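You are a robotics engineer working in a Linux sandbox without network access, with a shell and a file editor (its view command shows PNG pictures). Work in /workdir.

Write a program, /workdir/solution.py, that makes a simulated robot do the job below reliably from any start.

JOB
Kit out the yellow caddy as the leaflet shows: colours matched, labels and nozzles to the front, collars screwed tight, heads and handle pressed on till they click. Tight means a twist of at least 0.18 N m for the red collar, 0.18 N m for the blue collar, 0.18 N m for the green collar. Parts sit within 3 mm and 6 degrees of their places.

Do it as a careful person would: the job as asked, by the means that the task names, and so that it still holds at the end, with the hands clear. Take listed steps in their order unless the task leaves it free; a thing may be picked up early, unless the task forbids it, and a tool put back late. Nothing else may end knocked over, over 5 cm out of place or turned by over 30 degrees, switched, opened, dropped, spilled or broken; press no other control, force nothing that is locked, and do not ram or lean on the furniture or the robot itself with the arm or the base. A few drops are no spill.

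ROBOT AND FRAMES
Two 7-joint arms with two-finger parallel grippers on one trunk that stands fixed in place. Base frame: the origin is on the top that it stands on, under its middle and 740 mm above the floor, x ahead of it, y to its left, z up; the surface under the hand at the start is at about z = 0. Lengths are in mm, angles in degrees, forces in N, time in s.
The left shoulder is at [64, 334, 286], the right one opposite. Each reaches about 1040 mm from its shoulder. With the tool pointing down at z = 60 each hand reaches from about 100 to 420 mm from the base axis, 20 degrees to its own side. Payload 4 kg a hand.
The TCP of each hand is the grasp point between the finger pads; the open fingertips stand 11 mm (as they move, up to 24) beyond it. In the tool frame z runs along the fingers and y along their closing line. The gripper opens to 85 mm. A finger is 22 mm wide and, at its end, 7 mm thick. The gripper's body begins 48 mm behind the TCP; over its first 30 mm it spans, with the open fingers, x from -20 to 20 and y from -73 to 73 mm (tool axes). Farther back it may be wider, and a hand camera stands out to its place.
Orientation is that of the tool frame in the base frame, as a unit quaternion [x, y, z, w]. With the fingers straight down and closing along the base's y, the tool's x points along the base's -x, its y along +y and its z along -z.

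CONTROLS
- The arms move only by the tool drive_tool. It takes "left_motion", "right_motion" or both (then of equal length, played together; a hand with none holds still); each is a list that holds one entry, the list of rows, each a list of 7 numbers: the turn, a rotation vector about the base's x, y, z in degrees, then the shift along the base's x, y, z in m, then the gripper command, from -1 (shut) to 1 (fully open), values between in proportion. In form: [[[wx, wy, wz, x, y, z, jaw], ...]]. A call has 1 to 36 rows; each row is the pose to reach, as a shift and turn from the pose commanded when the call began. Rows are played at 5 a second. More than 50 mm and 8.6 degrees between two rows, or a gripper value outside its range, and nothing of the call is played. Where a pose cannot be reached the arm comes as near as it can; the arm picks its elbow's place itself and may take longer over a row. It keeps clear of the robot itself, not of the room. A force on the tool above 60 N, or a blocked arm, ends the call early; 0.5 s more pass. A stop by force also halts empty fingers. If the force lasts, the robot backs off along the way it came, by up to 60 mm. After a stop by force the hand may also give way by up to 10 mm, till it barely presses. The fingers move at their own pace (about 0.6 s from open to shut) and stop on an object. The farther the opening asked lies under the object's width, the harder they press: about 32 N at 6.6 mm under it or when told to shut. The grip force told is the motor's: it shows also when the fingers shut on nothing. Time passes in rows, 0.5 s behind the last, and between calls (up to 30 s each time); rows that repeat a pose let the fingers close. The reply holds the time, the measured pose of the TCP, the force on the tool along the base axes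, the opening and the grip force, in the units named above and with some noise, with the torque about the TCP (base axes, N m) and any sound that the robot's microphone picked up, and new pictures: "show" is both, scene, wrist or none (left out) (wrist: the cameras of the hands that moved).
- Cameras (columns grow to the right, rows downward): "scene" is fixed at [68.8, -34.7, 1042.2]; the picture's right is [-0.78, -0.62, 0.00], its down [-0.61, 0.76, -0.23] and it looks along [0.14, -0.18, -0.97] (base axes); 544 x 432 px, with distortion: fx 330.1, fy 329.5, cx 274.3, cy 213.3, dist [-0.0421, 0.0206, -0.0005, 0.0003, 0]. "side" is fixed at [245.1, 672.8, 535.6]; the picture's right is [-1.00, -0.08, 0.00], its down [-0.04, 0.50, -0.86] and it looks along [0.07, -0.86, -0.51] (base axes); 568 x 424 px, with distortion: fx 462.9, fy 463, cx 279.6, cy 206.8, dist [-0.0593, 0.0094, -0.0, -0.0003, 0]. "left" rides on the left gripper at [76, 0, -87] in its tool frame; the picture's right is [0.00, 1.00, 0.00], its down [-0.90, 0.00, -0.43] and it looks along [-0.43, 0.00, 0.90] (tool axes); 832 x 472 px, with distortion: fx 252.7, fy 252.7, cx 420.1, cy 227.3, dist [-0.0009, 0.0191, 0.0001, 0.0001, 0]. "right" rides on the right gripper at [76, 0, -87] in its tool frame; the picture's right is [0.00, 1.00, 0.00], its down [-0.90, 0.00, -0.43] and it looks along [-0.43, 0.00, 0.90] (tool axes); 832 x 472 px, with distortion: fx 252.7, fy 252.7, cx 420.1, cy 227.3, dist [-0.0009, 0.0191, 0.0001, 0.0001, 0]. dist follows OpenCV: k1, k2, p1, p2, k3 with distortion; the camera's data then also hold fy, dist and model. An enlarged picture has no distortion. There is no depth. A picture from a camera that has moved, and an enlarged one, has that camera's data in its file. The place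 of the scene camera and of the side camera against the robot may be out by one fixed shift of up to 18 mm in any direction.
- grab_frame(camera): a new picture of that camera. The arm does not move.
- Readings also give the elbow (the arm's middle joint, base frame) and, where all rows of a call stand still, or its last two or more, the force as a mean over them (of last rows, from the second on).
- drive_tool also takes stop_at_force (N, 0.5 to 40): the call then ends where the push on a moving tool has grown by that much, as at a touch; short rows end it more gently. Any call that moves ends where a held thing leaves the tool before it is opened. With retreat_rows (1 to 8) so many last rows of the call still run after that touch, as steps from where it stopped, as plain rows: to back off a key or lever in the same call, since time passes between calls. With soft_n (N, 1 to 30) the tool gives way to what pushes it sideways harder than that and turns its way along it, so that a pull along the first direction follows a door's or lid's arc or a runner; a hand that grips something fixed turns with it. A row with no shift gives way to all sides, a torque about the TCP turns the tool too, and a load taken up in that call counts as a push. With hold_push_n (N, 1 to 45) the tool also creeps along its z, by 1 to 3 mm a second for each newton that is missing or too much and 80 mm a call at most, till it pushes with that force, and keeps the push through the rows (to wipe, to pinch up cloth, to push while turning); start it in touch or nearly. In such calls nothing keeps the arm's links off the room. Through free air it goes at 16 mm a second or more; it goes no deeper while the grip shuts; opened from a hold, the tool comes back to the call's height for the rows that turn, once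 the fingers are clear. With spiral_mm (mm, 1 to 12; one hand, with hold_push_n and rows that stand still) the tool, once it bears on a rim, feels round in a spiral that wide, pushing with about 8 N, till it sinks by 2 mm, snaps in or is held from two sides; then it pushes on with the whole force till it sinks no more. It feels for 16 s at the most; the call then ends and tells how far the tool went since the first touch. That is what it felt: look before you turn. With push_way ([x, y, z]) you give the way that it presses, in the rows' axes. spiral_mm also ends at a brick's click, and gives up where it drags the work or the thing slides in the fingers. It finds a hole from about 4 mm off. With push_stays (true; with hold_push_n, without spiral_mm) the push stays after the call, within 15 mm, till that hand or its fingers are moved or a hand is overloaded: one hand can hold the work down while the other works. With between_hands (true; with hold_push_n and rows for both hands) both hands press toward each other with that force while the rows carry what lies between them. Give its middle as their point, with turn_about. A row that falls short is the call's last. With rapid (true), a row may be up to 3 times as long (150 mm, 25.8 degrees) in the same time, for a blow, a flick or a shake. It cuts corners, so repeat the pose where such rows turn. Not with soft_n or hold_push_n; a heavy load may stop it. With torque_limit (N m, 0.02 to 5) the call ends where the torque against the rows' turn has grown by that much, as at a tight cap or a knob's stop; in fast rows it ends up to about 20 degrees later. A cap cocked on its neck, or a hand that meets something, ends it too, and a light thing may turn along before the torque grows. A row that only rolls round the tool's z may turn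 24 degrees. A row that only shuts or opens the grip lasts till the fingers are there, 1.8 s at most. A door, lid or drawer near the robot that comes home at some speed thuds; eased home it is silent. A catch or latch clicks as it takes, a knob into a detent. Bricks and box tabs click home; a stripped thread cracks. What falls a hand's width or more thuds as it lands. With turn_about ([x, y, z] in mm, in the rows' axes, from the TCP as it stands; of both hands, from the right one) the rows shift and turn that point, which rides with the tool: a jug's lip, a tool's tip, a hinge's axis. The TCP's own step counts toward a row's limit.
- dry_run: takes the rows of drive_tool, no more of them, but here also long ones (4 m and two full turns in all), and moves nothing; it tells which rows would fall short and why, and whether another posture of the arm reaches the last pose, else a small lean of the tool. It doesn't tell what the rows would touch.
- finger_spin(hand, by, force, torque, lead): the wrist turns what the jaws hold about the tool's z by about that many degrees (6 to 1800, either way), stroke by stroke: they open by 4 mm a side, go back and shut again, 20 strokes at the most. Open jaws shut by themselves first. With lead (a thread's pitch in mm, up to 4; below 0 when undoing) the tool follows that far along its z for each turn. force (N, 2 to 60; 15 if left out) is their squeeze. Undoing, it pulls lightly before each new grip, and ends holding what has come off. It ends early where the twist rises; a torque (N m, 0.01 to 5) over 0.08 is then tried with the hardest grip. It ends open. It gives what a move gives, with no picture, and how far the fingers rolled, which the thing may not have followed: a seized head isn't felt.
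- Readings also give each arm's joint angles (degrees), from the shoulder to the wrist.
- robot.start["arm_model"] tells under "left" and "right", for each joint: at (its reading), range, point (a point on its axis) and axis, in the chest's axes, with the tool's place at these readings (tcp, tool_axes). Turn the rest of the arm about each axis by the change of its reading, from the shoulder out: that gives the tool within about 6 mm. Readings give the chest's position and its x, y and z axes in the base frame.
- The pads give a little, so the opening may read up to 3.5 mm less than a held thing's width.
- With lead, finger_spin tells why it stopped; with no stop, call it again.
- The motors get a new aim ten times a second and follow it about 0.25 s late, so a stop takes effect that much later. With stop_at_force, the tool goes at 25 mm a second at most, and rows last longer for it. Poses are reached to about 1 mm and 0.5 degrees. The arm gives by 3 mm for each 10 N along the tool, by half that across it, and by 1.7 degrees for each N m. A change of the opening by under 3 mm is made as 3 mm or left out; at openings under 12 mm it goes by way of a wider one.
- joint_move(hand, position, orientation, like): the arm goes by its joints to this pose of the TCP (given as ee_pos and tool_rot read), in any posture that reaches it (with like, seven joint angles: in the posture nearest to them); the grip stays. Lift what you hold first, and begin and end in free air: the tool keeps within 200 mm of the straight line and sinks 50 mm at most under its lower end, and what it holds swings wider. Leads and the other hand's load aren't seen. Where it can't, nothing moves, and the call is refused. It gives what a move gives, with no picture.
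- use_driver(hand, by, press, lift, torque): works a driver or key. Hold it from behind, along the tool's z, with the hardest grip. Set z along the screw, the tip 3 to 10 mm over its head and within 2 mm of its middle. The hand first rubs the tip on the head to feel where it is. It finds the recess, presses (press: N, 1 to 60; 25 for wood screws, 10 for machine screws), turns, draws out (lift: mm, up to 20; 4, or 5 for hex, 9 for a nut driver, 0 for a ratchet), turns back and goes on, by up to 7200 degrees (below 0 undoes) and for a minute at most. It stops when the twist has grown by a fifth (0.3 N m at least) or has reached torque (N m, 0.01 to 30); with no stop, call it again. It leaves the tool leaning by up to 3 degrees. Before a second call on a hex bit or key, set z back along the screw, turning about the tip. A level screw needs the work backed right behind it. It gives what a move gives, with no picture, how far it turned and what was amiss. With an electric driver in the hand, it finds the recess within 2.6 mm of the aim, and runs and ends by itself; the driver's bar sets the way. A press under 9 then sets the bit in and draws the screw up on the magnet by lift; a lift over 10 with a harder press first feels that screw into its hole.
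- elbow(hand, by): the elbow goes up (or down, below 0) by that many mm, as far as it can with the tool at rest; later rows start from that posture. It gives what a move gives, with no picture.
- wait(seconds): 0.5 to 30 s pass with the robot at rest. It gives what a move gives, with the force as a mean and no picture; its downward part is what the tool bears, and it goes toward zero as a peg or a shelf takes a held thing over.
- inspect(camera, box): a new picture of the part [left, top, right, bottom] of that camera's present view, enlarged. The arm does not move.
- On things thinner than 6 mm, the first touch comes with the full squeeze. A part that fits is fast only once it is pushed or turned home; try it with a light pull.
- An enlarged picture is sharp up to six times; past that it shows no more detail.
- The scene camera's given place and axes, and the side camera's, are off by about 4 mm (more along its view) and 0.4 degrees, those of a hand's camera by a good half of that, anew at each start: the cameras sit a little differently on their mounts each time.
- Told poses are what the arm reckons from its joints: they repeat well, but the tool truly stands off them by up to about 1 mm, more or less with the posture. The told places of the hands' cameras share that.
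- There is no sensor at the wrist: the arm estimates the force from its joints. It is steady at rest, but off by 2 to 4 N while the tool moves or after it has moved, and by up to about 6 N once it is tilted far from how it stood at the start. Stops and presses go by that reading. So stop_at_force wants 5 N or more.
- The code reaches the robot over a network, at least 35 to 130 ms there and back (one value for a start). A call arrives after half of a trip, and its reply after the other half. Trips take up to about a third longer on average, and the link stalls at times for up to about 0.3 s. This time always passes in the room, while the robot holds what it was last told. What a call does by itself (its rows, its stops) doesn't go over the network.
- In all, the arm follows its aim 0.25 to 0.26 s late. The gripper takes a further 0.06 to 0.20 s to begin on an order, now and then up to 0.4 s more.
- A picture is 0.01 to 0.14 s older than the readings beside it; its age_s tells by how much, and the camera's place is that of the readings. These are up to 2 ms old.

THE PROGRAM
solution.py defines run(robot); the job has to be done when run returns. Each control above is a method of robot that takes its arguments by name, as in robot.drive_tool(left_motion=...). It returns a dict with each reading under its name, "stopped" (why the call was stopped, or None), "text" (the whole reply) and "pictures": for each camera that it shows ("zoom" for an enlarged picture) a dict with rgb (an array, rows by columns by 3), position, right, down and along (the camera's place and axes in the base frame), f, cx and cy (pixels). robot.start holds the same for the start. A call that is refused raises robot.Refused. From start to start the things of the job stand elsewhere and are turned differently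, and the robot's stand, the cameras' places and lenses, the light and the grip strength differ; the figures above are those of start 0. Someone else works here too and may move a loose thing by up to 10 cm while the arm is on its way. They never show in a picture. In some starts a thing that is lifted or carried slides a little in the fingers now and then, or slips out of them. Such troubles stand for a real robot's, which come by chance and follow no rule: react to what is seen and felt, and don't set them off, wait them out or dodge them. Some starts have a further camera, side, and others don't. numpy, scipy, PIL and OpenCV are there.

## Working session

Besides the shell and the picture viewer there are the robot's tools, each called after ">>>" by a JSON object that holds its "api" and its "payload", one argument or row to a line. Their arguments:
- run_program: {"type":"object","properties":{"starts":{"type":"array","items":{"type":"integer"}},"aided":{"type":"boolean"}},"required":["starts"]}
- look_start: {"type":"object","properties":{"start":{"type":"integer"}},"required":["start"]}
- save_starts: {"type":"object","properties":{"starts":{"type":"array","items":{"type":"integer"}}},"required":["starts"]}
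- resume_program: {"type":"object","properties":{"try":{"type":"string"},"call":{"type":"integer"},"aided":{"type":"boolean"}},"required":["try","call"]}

Start 0 reads:
clock: 0.0
left_ee_pos: [453.2, -79.6, 350.1]
left_tool_rot: [-0.001, 1.0, 0.0, 0.0]
left_force: [0.0, 0.0, 0.0]
left_torque: [0.0, 0.0, 0.0]
left_width: 85.3
left_gripper_force: 0.0
left_joint angles: [46.7, 37.4, 1.6, 45.4, -1.0, 97.2, 134.4]
left_elbow: [238.9, 147.9, 620.1]
right_ee_pos: [412.3, -472.6, 369.4]
right_tool_rot: [0.0, 1.0, 0.0, 0.0]
right_force: [0.0, 0.0, 0.0]
right_torque: [0.0, 0.0, 0.0]
right_width: 85.3
right_gripper_force: 0.1
right_joint angles: [22.8, 12.0, 57.0, 86.4, -10.1, 87.0, -145.8]
right_elbow: [149.0, -301.9, 696.1]
chest position: [0.0, -0.1, 285.9]
chest axes: [[1.0, 0.0004, 0.0], [-0.0004, 1.0, 0.0], [0.0, 0.0, 1.0]]
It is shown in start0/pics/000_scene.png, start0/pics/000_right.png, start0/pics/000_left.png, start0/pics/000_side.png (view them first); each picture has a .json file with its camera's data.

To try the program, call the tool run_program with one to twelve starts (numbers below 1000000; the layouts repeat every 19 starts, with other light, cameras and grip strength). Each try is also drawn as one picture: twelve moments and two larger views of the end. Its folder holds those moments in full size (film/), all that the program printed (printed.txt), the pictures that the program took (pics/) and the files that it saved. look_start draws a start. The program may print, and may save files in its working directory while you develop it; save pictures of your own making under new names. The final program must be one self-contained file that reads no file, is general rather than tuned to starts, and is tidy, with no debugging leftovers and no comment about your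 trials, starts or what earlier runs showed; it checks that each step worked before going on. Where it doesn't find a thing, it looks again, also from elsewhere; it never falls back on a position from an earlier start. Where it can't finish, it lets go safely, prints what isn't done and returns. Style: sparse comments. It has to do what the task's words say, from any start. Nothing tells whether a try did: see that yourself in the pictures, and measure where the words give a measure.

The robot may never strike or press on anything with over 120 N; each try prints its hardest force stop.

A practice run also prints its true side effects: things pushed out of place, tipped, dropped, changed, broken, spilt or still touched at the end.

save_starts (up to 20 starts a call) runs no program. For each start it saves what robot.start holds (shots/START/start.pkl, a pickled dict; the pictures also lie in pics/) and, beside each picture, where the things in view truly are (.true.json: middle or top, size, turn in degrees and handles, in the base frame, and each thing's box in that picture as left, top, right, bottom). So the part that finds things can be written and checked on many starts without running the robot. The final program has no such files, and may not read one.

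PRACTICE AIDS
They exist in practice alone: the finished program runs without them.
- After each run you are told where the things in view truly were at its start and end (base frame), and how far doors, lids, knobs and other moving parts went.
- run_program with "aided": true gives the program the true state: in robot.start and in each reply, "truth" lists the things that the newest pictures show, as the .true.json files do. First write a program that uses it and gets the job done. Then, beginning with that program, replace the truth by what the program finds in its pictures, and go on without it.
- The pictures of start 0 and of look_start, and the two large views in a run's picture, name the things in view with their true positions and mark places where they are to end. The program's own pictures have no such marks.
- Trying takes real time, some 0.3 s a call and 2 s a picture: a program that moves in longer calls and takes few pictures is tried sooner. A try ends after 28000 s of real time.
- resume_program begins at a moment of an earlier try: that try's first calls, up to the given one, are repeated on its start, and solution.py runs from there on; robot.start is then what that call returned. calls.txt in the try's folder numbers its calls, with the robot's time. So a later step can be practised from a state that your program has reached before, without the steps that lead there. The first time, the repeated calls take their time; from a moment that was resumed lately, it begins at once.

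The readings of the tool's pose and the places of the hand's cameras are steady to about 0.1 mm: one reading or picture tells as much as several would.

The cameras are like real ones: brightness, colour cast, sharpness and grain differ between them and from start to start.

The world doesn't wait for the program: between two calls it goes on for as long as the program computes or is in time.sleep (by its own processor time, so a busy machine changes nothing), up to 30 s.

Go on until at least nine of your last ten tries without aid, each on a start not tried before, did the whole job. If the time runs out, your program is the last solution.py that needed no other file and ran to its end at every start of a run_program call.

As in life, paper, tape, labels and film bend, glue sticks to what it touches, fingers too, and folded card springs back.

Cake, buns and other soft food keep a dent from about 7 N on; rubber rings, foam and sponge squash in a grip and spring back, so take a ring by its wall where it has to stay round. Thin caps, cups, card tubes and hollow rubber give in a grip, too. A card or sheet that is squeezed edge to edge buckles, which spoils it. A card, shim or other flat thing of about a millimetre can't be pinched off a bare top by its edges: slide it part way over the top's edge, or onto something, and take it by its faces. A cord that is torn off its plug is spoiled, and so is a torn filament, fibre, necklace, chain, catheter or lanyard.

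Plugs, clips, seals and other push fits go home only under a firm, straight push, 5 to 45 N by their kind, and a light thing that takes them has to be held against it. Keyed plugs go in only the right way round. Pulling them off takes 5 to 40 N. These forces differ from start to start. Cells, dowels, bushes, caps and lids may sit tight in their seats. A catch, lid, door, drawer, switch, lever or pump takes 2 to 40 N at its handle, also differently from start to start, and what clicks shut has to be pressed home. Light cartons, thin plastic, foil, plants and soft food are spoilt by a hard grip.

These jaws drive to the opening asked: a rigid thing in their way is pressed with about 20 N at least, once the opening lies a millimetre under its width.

```bash
cd /workdir; ls -laR . | head -60; cat start0/pics/*.json; nproc; free -g; python3 -c "import cv2, scipy, numpy; print(cv2.__version__, scipy.__version__, numpy.__version__)"
```

```text
.:
total 16
drwxr-xr-x  4 agent agent 4096 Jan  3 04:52 .
drwxr-xr-x 22 root  root  4096 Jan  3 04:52 ..
drwxr-xr-x  2 agent agent 4096 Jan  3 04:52 pics
drwxr-xr-x  3 agent agent 4096 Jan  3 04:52 start0

./pics:
total 8
drwxr-xr-x 2 agent agent 4096 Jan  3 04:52 .
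drwxr-xr-x 4 agent agent 4096 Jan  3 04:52 ..

./start0:
total 12
drwxr-xr-x 3 agent agent 4096 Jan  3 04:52 .
drwxr-xr-x 4 agent agent 4096 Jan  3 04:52 ..
drwxr-xr-x 2 agent agent 4096 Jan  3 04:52 pics

./start0/pics:
total 1676
drwxr-xr-x 2 agent agent   4096 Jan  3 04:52 .
drwxr-xr-x 3 agent agent   4096 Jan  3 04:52 ..
-rw-r--r-- 1 agent agent    271 Jan  1  1970 000_left.json
-rw-r--r-- 1 agent agent 468053 Jan  1  1970 000_left.png
-rw-r--r-- 1 agent agent    272 Jan  1  1970 000_right.json
-rw-r--r-- 1 agent agent 533107 Jan  1  1970 000_right.png
-rw-r--r-- 1 agent agent    273 Jan  1  1970 000_scene.json
-rw-r--r-- 1 agent agent 319230 Jan  1  1970 000_scene.png
-rw-r--r-- 1 agent agent    271 Jan  1  1970 000_side.json
-rw-r--r-- 1 agent agent 362676 Jan  1  1970 000_side.png
{"position": [377.6, -79.2, 436.3], "right": [-0.0007, 1.0, -0.0008], "down": [0.9028, 0.001, 0.4301], "along": [0.4301, -0.0004, -0.9028], "f": 252.7, "cx": 420.1, "cy": 227.3, "fy": 252.7, "dist": [-0.0009, 0.0191, 0.0001, 0.0001, 0], "model": "radial", "age_s": 0.028}{"position": [337.0, -472.3, 457.1], "right": [0.0006, 1.0, 0.0003], "down": [0.9027, -0.0006, 0.4303], "along": [0.4303, -0.0001, -0.9027], "f": 252.7, "cx": 420.1, "cy": 227.3, "fy": 252.7, "dist": [-0.0009, 0.0191, 0.0001, 0.0001, 0], "model": "radial", "age_s": 0.041}{"position": [68.8, -34.7, 1042.2], "right": [-0.782, -0.6232, 0.0], "down": [-0.6072, 0.762, -0.2252], "along": [0.1403, -0.1761, -0.9743], "f": 330.1, "cx": 274.3, "cy": 213.3, "fy": 329.5, "dist": [-0.0421, 0.0206, -0.0005, 0.0003, 0], "model": "radial", "age_s": 0.069}{"position": [245.1, 672.8, 535.6], "right": [-0.9964, -0.0846, 0.0], "down": [-0.0427, 0.5034, -0.863], "along": [0.073, -0.8599, -0.5052], "f": 462.9, "cx": 279.6, "cy": 206.8, "fy": 463.0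, "dist": [-0.0593, 0.0094, -0.0, -0.0003, 0], "model": "radial", "age_s": 0.073}2
               total        used        free      shared  buff/cache   available
Mem:               3           0           3           0           0           3
Swap:              0           0           0
4.12.0 1.16.1 2.3.5
```

View /workdir/start0/pics/000_scene.png

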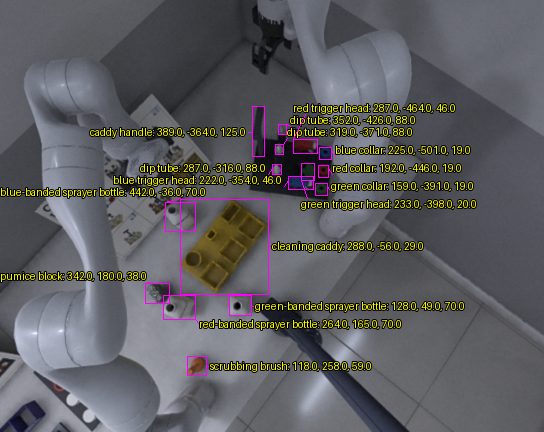

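View /workdir/start0/pics/000_right.png

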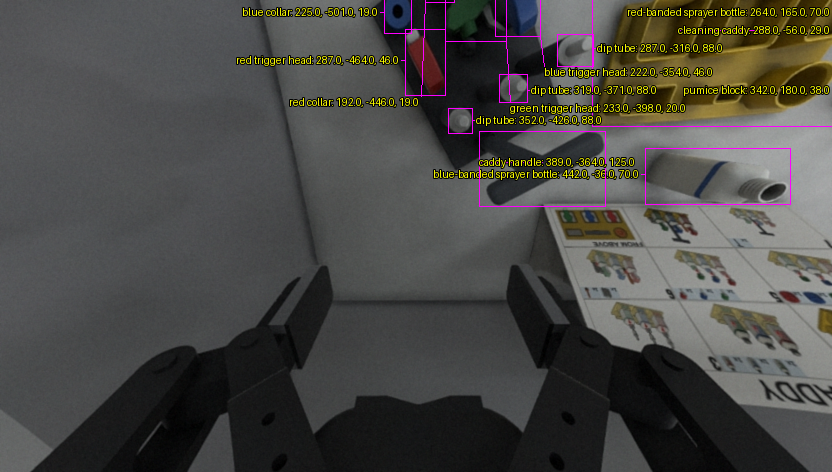

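View /workdir/start0/pics/000_left.png

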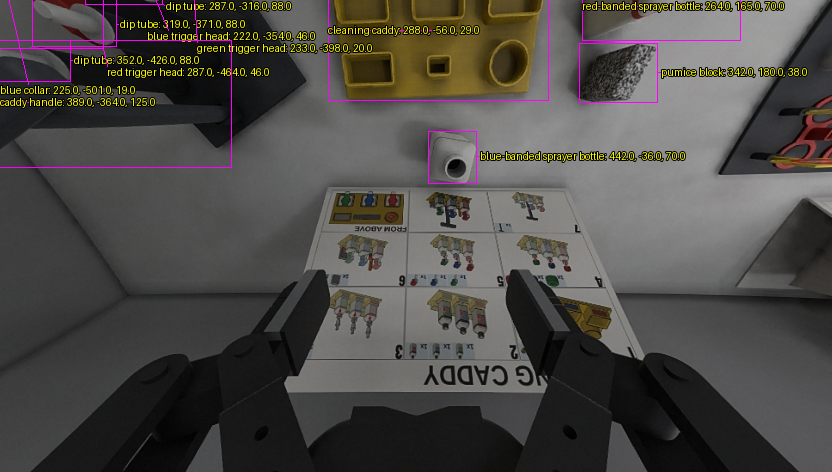

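View /workdir/start0/pics/000_side.png

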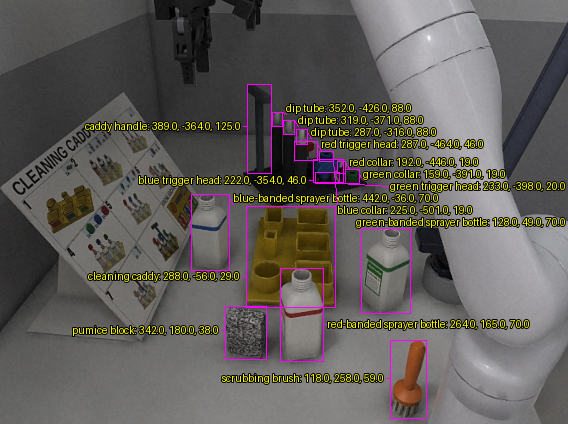

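>>> {"api": "save_starts", "payload": {
  "starts": [0,1,2,3,4,5,6,7,8,9,10,11,12,13,14,15,16,17,18,19]
}}

```text
shots/0: start.pkl, pics/000_scene.true.json, pics/000_right.true.json, pics/000_left.true.json, pics/000_side.true.json
shots/1: start.pkl, pics/000_scene.true.json, pics/000_right.true.json, pics/000_left.true.json, pics/000_side.true.json
shots/2: start.pkl, pics/000_scene.true.json, pics/000_right.true.json, pics/000_left.true.json, pics/000_side.true.json
shots/3: start.pkl, pics/000_scene.true.json, pics/000_right.true.json, pics/000_left.true.json, pics/000_side.true.json
shots/4: start.pkl, pics/000_scene.true.json, pics/000_right.true.json, pics/000_left.true.json, pics/000_side.true.json
shots/5: start.pkl, pics/000_scene.true.json, pics/000_right.true.json, pics/000_left.true.json, pics/000_side.true.json
shots/6: start.pkl, pics/000_scene.true.json, pics/000_right.true.json, pics/000_left.true.json, pics/000_side.true.json
shots/7: start.pkl, pics/000_scene.true.json, pics/000_right.true.json, pics/000_left.true.json, pics/000_side.true.json
shots/8: start.pkl, pics/000_scene.true.json, pics/000_right.true.json, pics/000_left.true.json, pics/000_side.true.json
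shots/9: start.pkl, pics/000_scene.true.json, pics/000_right.true.json, pics/000_left.true.json, pics/000_side.true.json
shots/10: start.pkl, pics/000_scene.true.json, pics/000_right.true.json, pics/000_left.true.json, pics/000_side.true.json
shots/11: start.pkl, pics/000_scene.true.json, pics/000_right.true.json, pics/000_left.true.json, pics/000_side.true.json
shots/12: start.pkl, pics/000_scene.true.json, pics/000_right.true.json, pics/000_left.true.json, pics/000_side.true.json
shots/13: start.pkl, pics/000_scene.true.json, pics/000_right.true.json, pics/000_left.true.json, pics/000_side.true.json
shots/14: start.pkl, pics/000_scene.true.json, pics/000_right.true.json, pics/000_left.true.json, pics/000_side.true.json
shots/15: start.pkl, pics/000_scene.true.json, pics/000_right.true.json, pics/000_left.true.json, pics/000_side.true.json
shots/16: start.pkl, pics/000_scene.true.json, pics/000_right.true.json, pics/000_left.true.json, pics/000_side.true.json
shots/17: start.pkl, pics/000_scene.true.json, pics/000_right.true.json, pics/000_left.true.json, pics/000_side.true.json
shots/18: start.pkl, pics/000_scene.true.json, pics/000_right.true.json, pics/000_left.true.json, pics/000_side.true.json
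shots/19: start.pkl, pics/000_scene.true.json, pics/000_right.true.json, pics/000_left.true.json, pics/000_side.true.json
```

```bash
cd /workdir; ls -la shots/0 shots/0/pics; cat shots/0/pics/000_scene.true.json; python3 -c "
import pickle
s=pickle.load(open('shots/0/start.pkl','rb'))
for k,v in s.items():
    if k=='pictures':
        for c,p in v.items():
            print(c,{kk:(vv if kk!='rgb' else vv.shape) for kk,vv in p.items()})
    else: print(k,v)
"
```

```text
shots/0:
total 3716
drwxr-xr-x  3 agent agent    4096 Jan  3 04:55 .
drwxr-xr-x 22 agent agent    4096 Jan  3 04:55 ..
drwxr-xr-x  2 agent agent    4096 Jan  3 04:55 pics
-rw-r--r--  1 agent agent 3789170 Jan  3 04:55 start.pkl

shots/0/pics:
total 1672
drwxr-xr-x 2 agent agent   4096 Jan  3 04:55 .
drwxr-xr-x 3 agent agent   4096 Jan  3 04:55 ..
-rw-r--r-- 1 agent agent    271 Jan  1  1970 000_left.json
-rw-r--r-- 1 agent agent 469341 Jan  1  1970 000_left.png
-rw-r--r-- 1 agent agent   2650 Jan  1  1970 000_left.true.json
-rw-r--r-- 1 agent agent    272 Jan  1  1970 000_right.json
-rw-r--r-- 1 agent agent 541255 Jan  1  1970 000_right.png
-rw-r--r-- 1 agent agent   2681 Jan  1  1970 000_right.true.json
-rw-r--r-- 1 agent agent    273 Jan  1  1970 000_scene.json
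-rw-r--r-- 1 agent agent 301817 Jan  1  1970 000_scene.png
-rw-r--r-- 1 agent agent   2781 Jan  1  1970 000_scene.true.json
-rw-r--r-- 1 agent agent    271 Jan  1  1970 000_side.json
-rw-r--r-- 1 agent agent 349758 Jan  1  1970 000_side.png
-rw-r--r-- 1 agent agent   2780 Jan  1  1970 000_side.true.json
{"time_s": 0.0, "things": [{"name": "cleaning caddy", "centre": [288.0, -56.0, 29.0], "size": [270.0, 150.0, 57.0], "yaw": -88.0, "tilt": 0, "foot_top_z": [0.0, 57.0], "box": [180, 199, 268, 294]}, {"name": "red-banded sprayer bottle", "centre": [264.0, 165.0, 70.0], "size": [54.0, 54.0, 140.0], "yaw": 107.0, "tilt": 0, "foot_top_z": [0.0, 140.0], "box": [163, 295, 195, 319]}, {"name": "dip tube", "centre": [287.0, -316.0, 88.0], "size": [26.0, 26.0, 158.0], "yaw": -59.0, "tilt": 0, "foot_top_z": [10.0, 167.0], "box": [272, 164, 281, 174]}, {"name": "blue-banded sprayer bottle", "centre": [442.0, -36.0, 70.0], "size": [54.0, 54.0, 140.0], "yaw": 81.0, "tilt": 0, "foot_top_z": [0.0, 140.0], "box": [165, 202, 195, 231]}, {"name": "dip tube", "centre": [319.0, -371.0, 88.0], "size": [26.0, 26.0, 158.0], "yaw": -59.0, "tilt": 0, "foot_top_z": [10.0, 167.0], "box": [275, 144, 283, 154]}, {"name": "green-banded sprayer bottle", "centre": [128.0, 49.0, 70.0], "size": [54.0, 54.0, 140.0], "yaw": 128.0, "tilt": 0, "foot_top_z": [0.0, 140.0], "box": [229, 295, 251, 315]}, {"name": "dip tube", "centre": [352.0, -426.0, 88.0], "size": [26.0, 26.0, 158.0], "yaw": -59.0, "tilt": 0, "foot_top_z": [10.0, 167.0], "box": [278, 124, 286, 134]}, {"name": "scrubbing brush", "centre": [118.0, 258.0, 59.0], "size": [38.0, 38.0, 118.0], "yaw": 175.0, "tilt": 0, "foot_top_z": [0.0, 118.0], "box": [187, 356, 206, 375]}, {"name": "pumice block", "centre": [342.0, 180.0, 38.0], "size": [55.0, 26.0,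 75.0], "yaw": 169.0, "tilt": 0, "foot_top_z": [0.0, 75.0], "box": [145, 283, 169, 303]}, {"name": "red collar", "centre": [192.0, -446.0, 19.0], "size": [36.0, 36.0, 21.0], "yaw": -59.0, "tilt": 0, "foot_top_z": [8.0, 29.0], "box": [318, 165, 328, 177]}, {"name": "red trigger head", "centre": [287.0, -464.0, 46.0], "size": [24.0, 74.0, 62.0], "yaw": -59.0, "tilt": 3, "foot_top_z": [13.0, 79.0], "box": [293, 139, 317, 153]}, {"name": "blue collar", "centre": [225.0, -501.0, 19.0], "size": [36.0, 36.0, 21.0], "yaw": -59.0, "tilt": 0, "foot_top_z": [8.0, 29.0], "box": [319, 147, 331, 159]}, {"name": "blue trigger head", "centre": [222.0, -354.0, 46.0], "size": [24.0, 74.0, 62.0], "yaw": -59.0, "tilt": 3, "foot_top_z": [13.0, 79.0], "box": [288, 176, 313, 189]}, {"name": "green collar", "centre": [159.0, -391.0, 19.0], "size": [36.0, 36.0, 21.0], "yaw": -59.0, "tilt": 0, "foot_top_z": [8.0, 29.0], "box": [315, 183, 327, 195]}, {"name": "green trigger head", "centre": [233.0, -398.0, 20.0], "size": [24.0, 74.0, 62.0], "yaw": -104.0, "tilt": 90, "foot_top_z": [8.0, 32.0], "box": [301, 163, 314, 180]}, {"name": "caddy handle", "centre": [389.0, -364.0, 125.0], "size": [100.0, 20.0, 234.0], "yaw": -59.0, "tilt": 0, "foot_top_z": [8.0, 242.0], "box": [252, 106, 264, 156]}]}stopped None
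text clock: 0.0
left_ee_pos: [453.2, -79.6, 350.1]
left_tool_rot: [-0.001, 1.0, 0.0, 0.0]
left_force: [0.0, 0.0, 0.0]
left_torque: [0.0, 0.0, 0.0]
left_width: 85.3
left_gripper_force: 0.0
left_joint angles: [46.7, 37.4, 1.6, 45.4, -1.0, 97.2, 134.4]
left_elbow: [238.9, 147.9, 620.1]
right_ee_pos: [412.3, -472.6, 369.4]
right_tool_rot: [0.0, 1.0, 0.0, 0.0]
right_force: [0.0, 0.0, 0.0]
right_torque: [0.0, 0.0, 0.0]
right_width: 85.3
right_gripper_force: 0.1
right_joint angles: [22.8, 12.0, 57.0, 86.4, -10.1, 87.0, -145.8]
right_elbow: [149.0, -301.9, 696.1]
chest position: [0.0, -0.1, 285.9]
chest axes: [[1.0, 0.0004, 0.0], [-0.0004, 1.0, 0.0], [0.0, 0.0, 1.0]]
clock 0.0
left_ee_pos [453.2, -79.6, 350.1]
left_tool_rot [-0.001, 1.0, 0.0, 0.0]
left_force [0.0, 0.0, 0.0]
left_torque [0.0, 0.0, 0.0]
left_width 85.3
left_gripper_force 0.0
left_joint angles [46.7, 37.4, 1.6, 45.4, -1.0, 97.2, 134.4]
left_elbow [238.9, 147.9, 620.1]
right_ee_pos [412.3, -472.6, 369.4]
right_tool_rot [0.0, 1.0, 0.0, 0.0]
right_force [0.0, 0.0, 0.0]
right_torque [0.0, 0.0, 0.0]
right_width 85.3
right_gripper_force 0.1
right_joint angles [22.8, 12.0, 57.0, 86.4, -10.1, 87.0, -145.8]
right_elbow [149.0, -301.9, 696.1]
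chest position [0.0, -0.1, 285.9]
chest axes [[1.0, 0.0004, 0.0], [-0.0004, 1.0, 0.0], [0.0, 0.0, 1.0]]
scene {'position': array([  68.8,  -34.7, 1042.2]), 'right': array([-0.782 , -0.6232,  0.    ]), 'down': array([-0.6072,  0.762 , -0.2252]), 'along': array([ 0.1403, -0.1761, -0.9743]), 'f': 330.1, 'cx': 274.3, 'cy': 213.3, 'fy': 329.5, 'dist': array([-0.0421,  0.0206, -0.0005,  0.0003,  0.    ]), 'model': 'radial', 'age_s': 0.069, 'rgb': (432, 544, 3)}
right {'position': array([ 337. , -472.3,  457.1]), 'right': array([6.e-04, 1.e+00, 3.e-04]), 'down': array([ 9.027e-01, -6.000e-04,  4.303e-01]), 'along': array([ 4.303e-01, -1.000e-04, -9.027e-01]), 'f': 252.7, 'cx': 420.1, 'cy': 227.3, 'fy': 252.7, 'dist': array([-0.0009,  0.0191,  0.0001,  0.0001,  0.    ]), 'model': 'radial', 'age_s': 0.041, 'rgb': (472, 832, 3)}
left {'position': array([377.6, -79.2, 436.3]), 'right': array([-7.e-04,  1.e+00, -8.e-04]), 'down': array([0.9028, 0.001 , 0.4301]), 'along': array([ 4.301e-01, -4.000e-04, -9.028e-01]), 'f': 252.7, 'cx': 420.1, 'cy': 227.3, 'fy': 252.7, 'dist': array([-0.0009,  0.0191,  0.0001,  0.0001,  0.    ]), 'model': 'radial', 'age_s': 0.028, 'rgb': (472, 832, 3)}
side {'position': array([245.1, 672.8, 535.6]), 'right': array([-0.9964, -0.0846,  0.    ]), 'down': array([-0.0427,  0.5034, -0.863 ]), 'along': array([ 0.073 , -0.8599, -0.5052]), 'f': 462.9, 'cx': 279.6, 'cy': 206.8, 'fy': 463.0, 'dist': array([-0.0593,  0.0094, -0.    , -0.0003,  0.    ]), 'model': 'radial', 'age_s': 0.073, 'rgb': (424, 568, 3)}
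arm_model {'left': {'at': [46.67, 37.39, 1.56, 45.37, -0.97, 97.22, 134.37], 'range': [[-175.0, 175.0], [-126.0, 126.0], [-175.0, 175.0], [2.0, 145.0], [-175.0, 175.0], [-117.0, 117.0], [-175.0, 175.0]], 'point': [[60.0, 330.0, -128.3], [63.9, 333.7, 0.0], [156.2, 245.1, 167.2], [239.3, 147.7, 334.2], [379.6, -4.3, 360.4], [453.1, -79.4, 373.8], [453.0, -79.7, 206.4]], 'axis': [[0.0, 0.0, -1.0], [0.7274, 0.6863, 0.0], [0.4167, -0.4417, 0.7945], [0.7122, 0.7018, 0.0166], [0.6947, -0.7081, 0.1263], [0.7138, 0.7003, -0.0003], [0.0002, -0.0006, -1.0]], 'slides': [False, False, False, False, False, False, False], 'tcp': [453.0, -79.8, 64.3], 'tool_axes': [[-1.0, -0.0015, -0.0002], [-0.0015, 1.0, -0.0006], [0.0002, -0.0006, -1.0]]}, 'right': {'at': [22.8, 11.98, 57.04, 86.41, -10.06, 87.03, -145.8], 'range': [[-175.0, 175.0], [-126.0, 126.0], [-175.0, 175.0], [2.0, 145.0], [-175.0, 175.0], [-117.0, 117.0], [-175.0, 175.0]], 'point': [[60.0, -330.0, -128.3], [62.1, -335.0, 0.0], [104.8, -323.9, 205.8], [148.6, -301.8, 410.5], [324.2, -413.5, 398.7], [411.9, -472.8, 393.2], [412.0, -472.6, 225.8]], 'axis': [[0.0, 0.0, 1.0], [-0.3876, 0.9218, 0.0], [-0.1914, -0.0805, -0.9782], [0.5458, 0.8196, -0.1742], [-0.8262, 0.5611, 0.0515], [0.5618, 0.8273, 0.0002], [-0.0004, 0.0, 1.0]], 'slides': [False, False, False, False, False, False, False], 'tcp': [412.1, -472.6, 83.7], 'tool_axes': [[-1.0, -0.0002, -0.0004], [-0.0002, 1.0, 0.0], [0.0004, 0.0, -1.0]]}}
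```

```bash
cd /workdir; mkdir -p tools; cat > tools/dump.py <<'E'
import json,glob,pickle,sys
def truth(s):
    d={}
    for f in glob.glob(f'shots/{s}/pics/*.true.json'):
        for t in json.load(open(f))['things']:
            d[(t['name'],tuple(t['centre']))]=t
    return sorted(d.values(),key=lambda t:t['name'].split()[-1]+t['name'])
if __name__=='__main__':
  for s in sys.argv[1:]:
    st=pickle.load(open(f'shots/{s}/start.pkl','rb'))
    print('==',s,list(st['pictures']),st['left_ee_pos'],st['right_ee_pos'],st['chest position'],st['pictures']['scene']['position'])
    for t in truth(s):
        print('  %-28s'%t['name'],[int(x) for x in t['centre']],[int(x) for x in t['size']],int(t['yaw']),t['tilt'],[int(x) for x in t['foot_top_z']], {k:v for k,v in t.items() if k not in ('name','centre','size','yaw','tilt','foot_top_z','box')} or '')
E
python3 tools/dump.py 0 1 2 3 19
```

```text
== 0 ['scene', 'right', 'left', 'side'] [453.2, -79.6, 350.1] [412.3, -472.6, 369.4] [0.0, -0.1, 285.9] [  68.8  -34.7 1042.2]
  pumice block                 [342, 180, 38] [55, 26, 75] 169 0 [0, 75] 
  blue-banded sprayer bottle   [442, -36, 70] [54, 54, 140] 81 0 [0, 140] 
  green-banded sprayer bottle  [128, 49, 70] [54, 54, 140] 128 0 [0, 140] 
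  red-banded sprayer bottle    [264, 165, 70] [54, 54, 140] 107 0 [0, 140] 
  scrubbing brush              [118, 258, 59] [38, 38, 118] 175 0 [0, 118] 
  cleaning caddy               [288, -56, 29] [270, 150, 57] -88 0 [0, 57] 
  blue collar                  [225, -501, 19] [36, 36, 21] -59 0 [8, 29] 
  green collar                 [159, -391, 19] [36, 36, 21] -59 0 [8, 29] 
  red collar                   [192, -446, 19] [36, 36, 21] -59 0 [8, 29] 
  caddy handle                 [389, -364, 125] [100, 20, 234] -59 0 [8, 242] 
  blue trigger head            [222, -354, 46] [24, 74, 62] -59 3 [13, 79] 
  green trigger head           [233, -398, 20] [24, 74, 62] -104 90 [8, 32] 
  red trigger head             [287, -464, 46] [24, 74, 62] -59 3 [13, 79] 
  dip tube                     [287, -316, 88] [26, 26, 158] -59 0 [10, 167] 
  dip tube                     [319, -371, 88] [26, 26, 158] -59 0 [10, 167] 
  dip tube                     [352, -426, 88] [26, 26, 158] -59 0 [10, 167] 
== 1 ['scene', 'right', 'left', 'side'] [358.5, 114.2, 430.1] [414.1, -200.2, 355.5] [-0.3, 0.1, 285.8] [177.5 674.9 820.8]
  pumice block                 [150, 361, 38] [55, 26, 75] -65 0 [0, 75] 
  blue-banded sprayer bottle   [469, 68, 70] [54, 54, 140] -30 0 [0, 140] 
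  green-banded sprayer bottle  [467, 257, 70] [54, 54, 140] -135 0 [0, 140] 
  red-banded sprayer bottle    [169, 123, 70] [54, 54, 140] 115 0 [0, 140] 
  scrubbing brush              [406, 413, 59] [38, 38, 118] -27 0 [0, 118] 
  cleaning caddy               [324, 146, 29] [270, 150, 57] -84 0 [0, 57] 
  blue collar                  [221, -212, 19] [36, 36, 21] -99 0 [8, 29] 
  green collar                 [229, -67, 19] [36, 36, 21] -24 0 [8, 29] 
  red collar                   [214, -137, 19] [36, 36, 21] -27 0 [8, 29] 
  caddy handle                 [435, -210, 125] [100, 20, 234] -99 0 [8, 242] 
  blue trigger head            [312, -96, 46] [24, 74, 62] -99 3 [13, 79] 
  green trigger head           [302, -160, 46] [24, 74, 62] -99 3 [13, 79] 
  red trigger head             [292, -223, 46] [24, 74, 62] -99 3 [13, 79] 
  dip tube                     [386, -108, 88] [26, 26, 158] -99 0 [10, 167] 
  dip tube                     [377, -171, 88] [26, 26, 158] -99 0 [10, 167] 
  dip tube                     [367, -234, 88] [26, 26, 158] -99 0 [10, 167] 
== 2 ['scene', 'right', 'left', 'side'] [369.1, -72.8, 396.5] [381.2, -498.0, 396.2] [-0.2, 0.2, 285.8] [-294.5  650.4 1126.9]
  pumice block                 [420, 303, 38] [55, 26, 75] 159 0 [0, 75] 
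  blue-banded sprayer bottle   [164, -16, 70] [54, 54, 140] -44 0 [0, 140] 
  green-banded sprayer bottle  [254, 169, 70] [54, 54, 140] 32 0 [0, 140] 
  red-banded sprayer bottle    [351, 121, 70] [54, 54, 140] 143 0 [0, 140] 
  scrubbing brush              [362, 227, 59] [38, 38, 118] -166 0 [0, 118] 
  cleaning caddy               [321, -85, 29] [270, 150, 57] -86 0 [0, 57] 
  blue collar                  [171, -411, 18] [36, 36, 21] 105 7 [5, 31] 
  green collar                 [223, -272, 19] [36, 36, 21] 131 0 [8, 29] 
  red collar                   [196, -341, 19] [36, 36, 21] -153 0 [8, 29] 
  caddy handle                 [408, -432, 125] [100, 20, 234] -108 0 [8, 242] 
  blue trigger head            [305, -300, 46] [24, 74, 62] -108 3 [13, 79] 
  green trigger head           [286, -361, 46] [24, 74, 62] -108 3 [13, 79] 
  red trigger head             [266, -422, 46] [24, 74, 62] -108 3 [13, 79] 
  dip tube                     [377, -324, 88] [26, 26, 158] -108 0 [10, 167] 
  dip tube                     [358, -384, 88] [26, 26, 158] -108 0 [10, 167] 
  dip tube                     [338, -445, 88] [26, 26, 158] -108 0 [10, 167] 
== 3 ['scene', 'right', 'left', 'side'] [460.3, -2.6, 398.3] [374.1, -502.9, 418.2] [0.2, 0.0, 285.9] [398.4 668.4 676.9]
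  pumice block                 [292, 160, 38] [55, 26, 75] 125 0 [0, 75] 
  blue-banded sprayer bottle   [156, 260, 70] [54, 54, 140] 56 0 [0, 140] 
  green-banded sprayer bottle  [457, 18, 70] [54, 54, 140] -56 0 [0, 140] 
  red-banded sprayer bottle    [394, 154, 70] [54, 54, 140] 65 0 [0, 140] 
  scrubbing brush              [443, 241, 59] [38, 38, 118] 144 0 [0, 118] 
  cleaning caddy               [317, -81, 29] [270, 150, 57] -88 0 [0, 57] 
  blue collar                  [175, -416, 19] [36, 36, 21] -94 0 [8, 29] 
  green collar                 [184, -288, 19] [36, 36, 21] -94 0 [8, 29] 
  red collar                   [159, -352, 19] [36, 36, 21] -128 0 [8, 29] 
  caddy handle                 [388, -397, 125] [100, 20, 234] -94 0 [8, 242] 
  blue trigger head            [256, -293, 46] [24, 74, 62] -94 3 [13, 79] 
  green trigger head           [252, -357, 46] [24, 74, 62] -94 3 [13, 79] 
  red trigger head             [247, -421, 46] [24, 74, 62] -94 3 [13, 79] 
  dip tube                     [332, -299, 88] [26, 26, 158] -94 0 [10, 167] 
  dip tube                     [327, -362, 88] [26, 26, 158] -94 0 [10, 167] 
  dip tube                     [322, -426, 88] [26, 26, 158] -94 0 [10, 167] 
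== 19 ['scene', 'right', 'left', 'side'] [457.2, -51.3, 373.9] [340.9, -423.4, 429.4] [0.1, 0.1, 285.8] [-285.1  447.   659.8]
  pumice block                 [343, 179, 38] [55, 26, 75] 169 0 [0, 75] 
  blue-banded sprayer bottle   [442, -36, 70] [54, 54, 140] 81 0 [0, 140] 
  green-banded sprayer bottle  [128, 49, 70] [54, 54, 140] 128 0 [0, 140] 
  red-banded sprayer bottle    [264, 165, 70] [54, 54, 140] 107 0 [0, 140] 
  scrubbing brush              [118, 258, 59] [38, 38, 118] 175 0 [0, 118] 
  cleaning caddy               [288, -56, 29] [270, 150, 57] -88 0 [0, 57] 
  blue collar                  [224, -501, 19] [36, 36, 21] -59 0 [8, 29] 
  green collar                 [159, -391, 19] [36, 36, 21] -59 0 [8, 29] 
  red collar                   [192, -446, 19] [36, 36, 21] -59 0 [8, 29] 
  caddy handle                 [389, -364, 125] [100, 20, 234] -59 0 [8, 242] 
  blue trigger head            [221, -354, 46] [24, 74, 62] -59 3 [13, 79] 
  green trigger head           [233, -398, 20] [24, 74, 62] -104 90 [8, 32] 
  red trigger head             [287, -464, 46] [24, 74, 62] -59 3 [13, 79] 
  dip tube                     [286, -316, 88] [26, 26, 158] -59 0 [10, 167] 
  dip tube                     [319, -371, 88] [26, 26, 158] -59 0 [10, 167] 
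  dip tube                     [352, -426, 88] [26, 26, 158] -59 0 [10, 167] 
```

```bash
cd /workdir; python3 -c "
import cv2,numpy as np
ims=[]
for s in range(20):
    im=cv2.imread(f'shots/{s}/pics/000_scene.png'); print(im.shape, cv2.imread(f'shots/{s}/pics/000_left.png').shape,end=' ')
    im=cv2.resize(im,(500,397)); cv2.putText(im,str(s),(5,25),0,0.9,(0,255,255),2); ims.append(im)
cv2.imwrite('/tmp/a.png',np.vstack([np.hstack(ims[i*4:i*4+4]) for i in range(3)]))
cv2.imwrite('/tmp/b.png',np.vstack([np.hstack(ims[i*4:i*4+4]) for i in range(3,5)]))
"
```

```text
(432, 544, 3) (472, 832, 3) (432, 544, 3) (472, 832, 3) (432, 544, 3) (472, 832, 3) (432, 544, 3) (472, 832, 3) (432, 544, 3) (472, 832, 3) (432, 544, 3) (472, 832, 3) (432, 544, 3) (472, 832, 3) (432, 544, 3) (472, 832, 3) (432, 544, 3) (472, 832, 3) (432, 544, 3) (472, 832, 3) (432, 544, 3) (472, 832, 3) (432, 544, 3) (472, 832, 3) (432, 544, 3) (472, 832, 3) (432, 544, 3) (472, 832, 3) (432, 544, 3) (472, 832, 3) (432, 544, 3) (472, 832, 3) (432, 544, 3) (472, 832, 3) (432, 544, 3) (472, 832, 3) (432, 544, 3) (472, 832, 3) (432, 544, 3) (472, 832, 3) 
```

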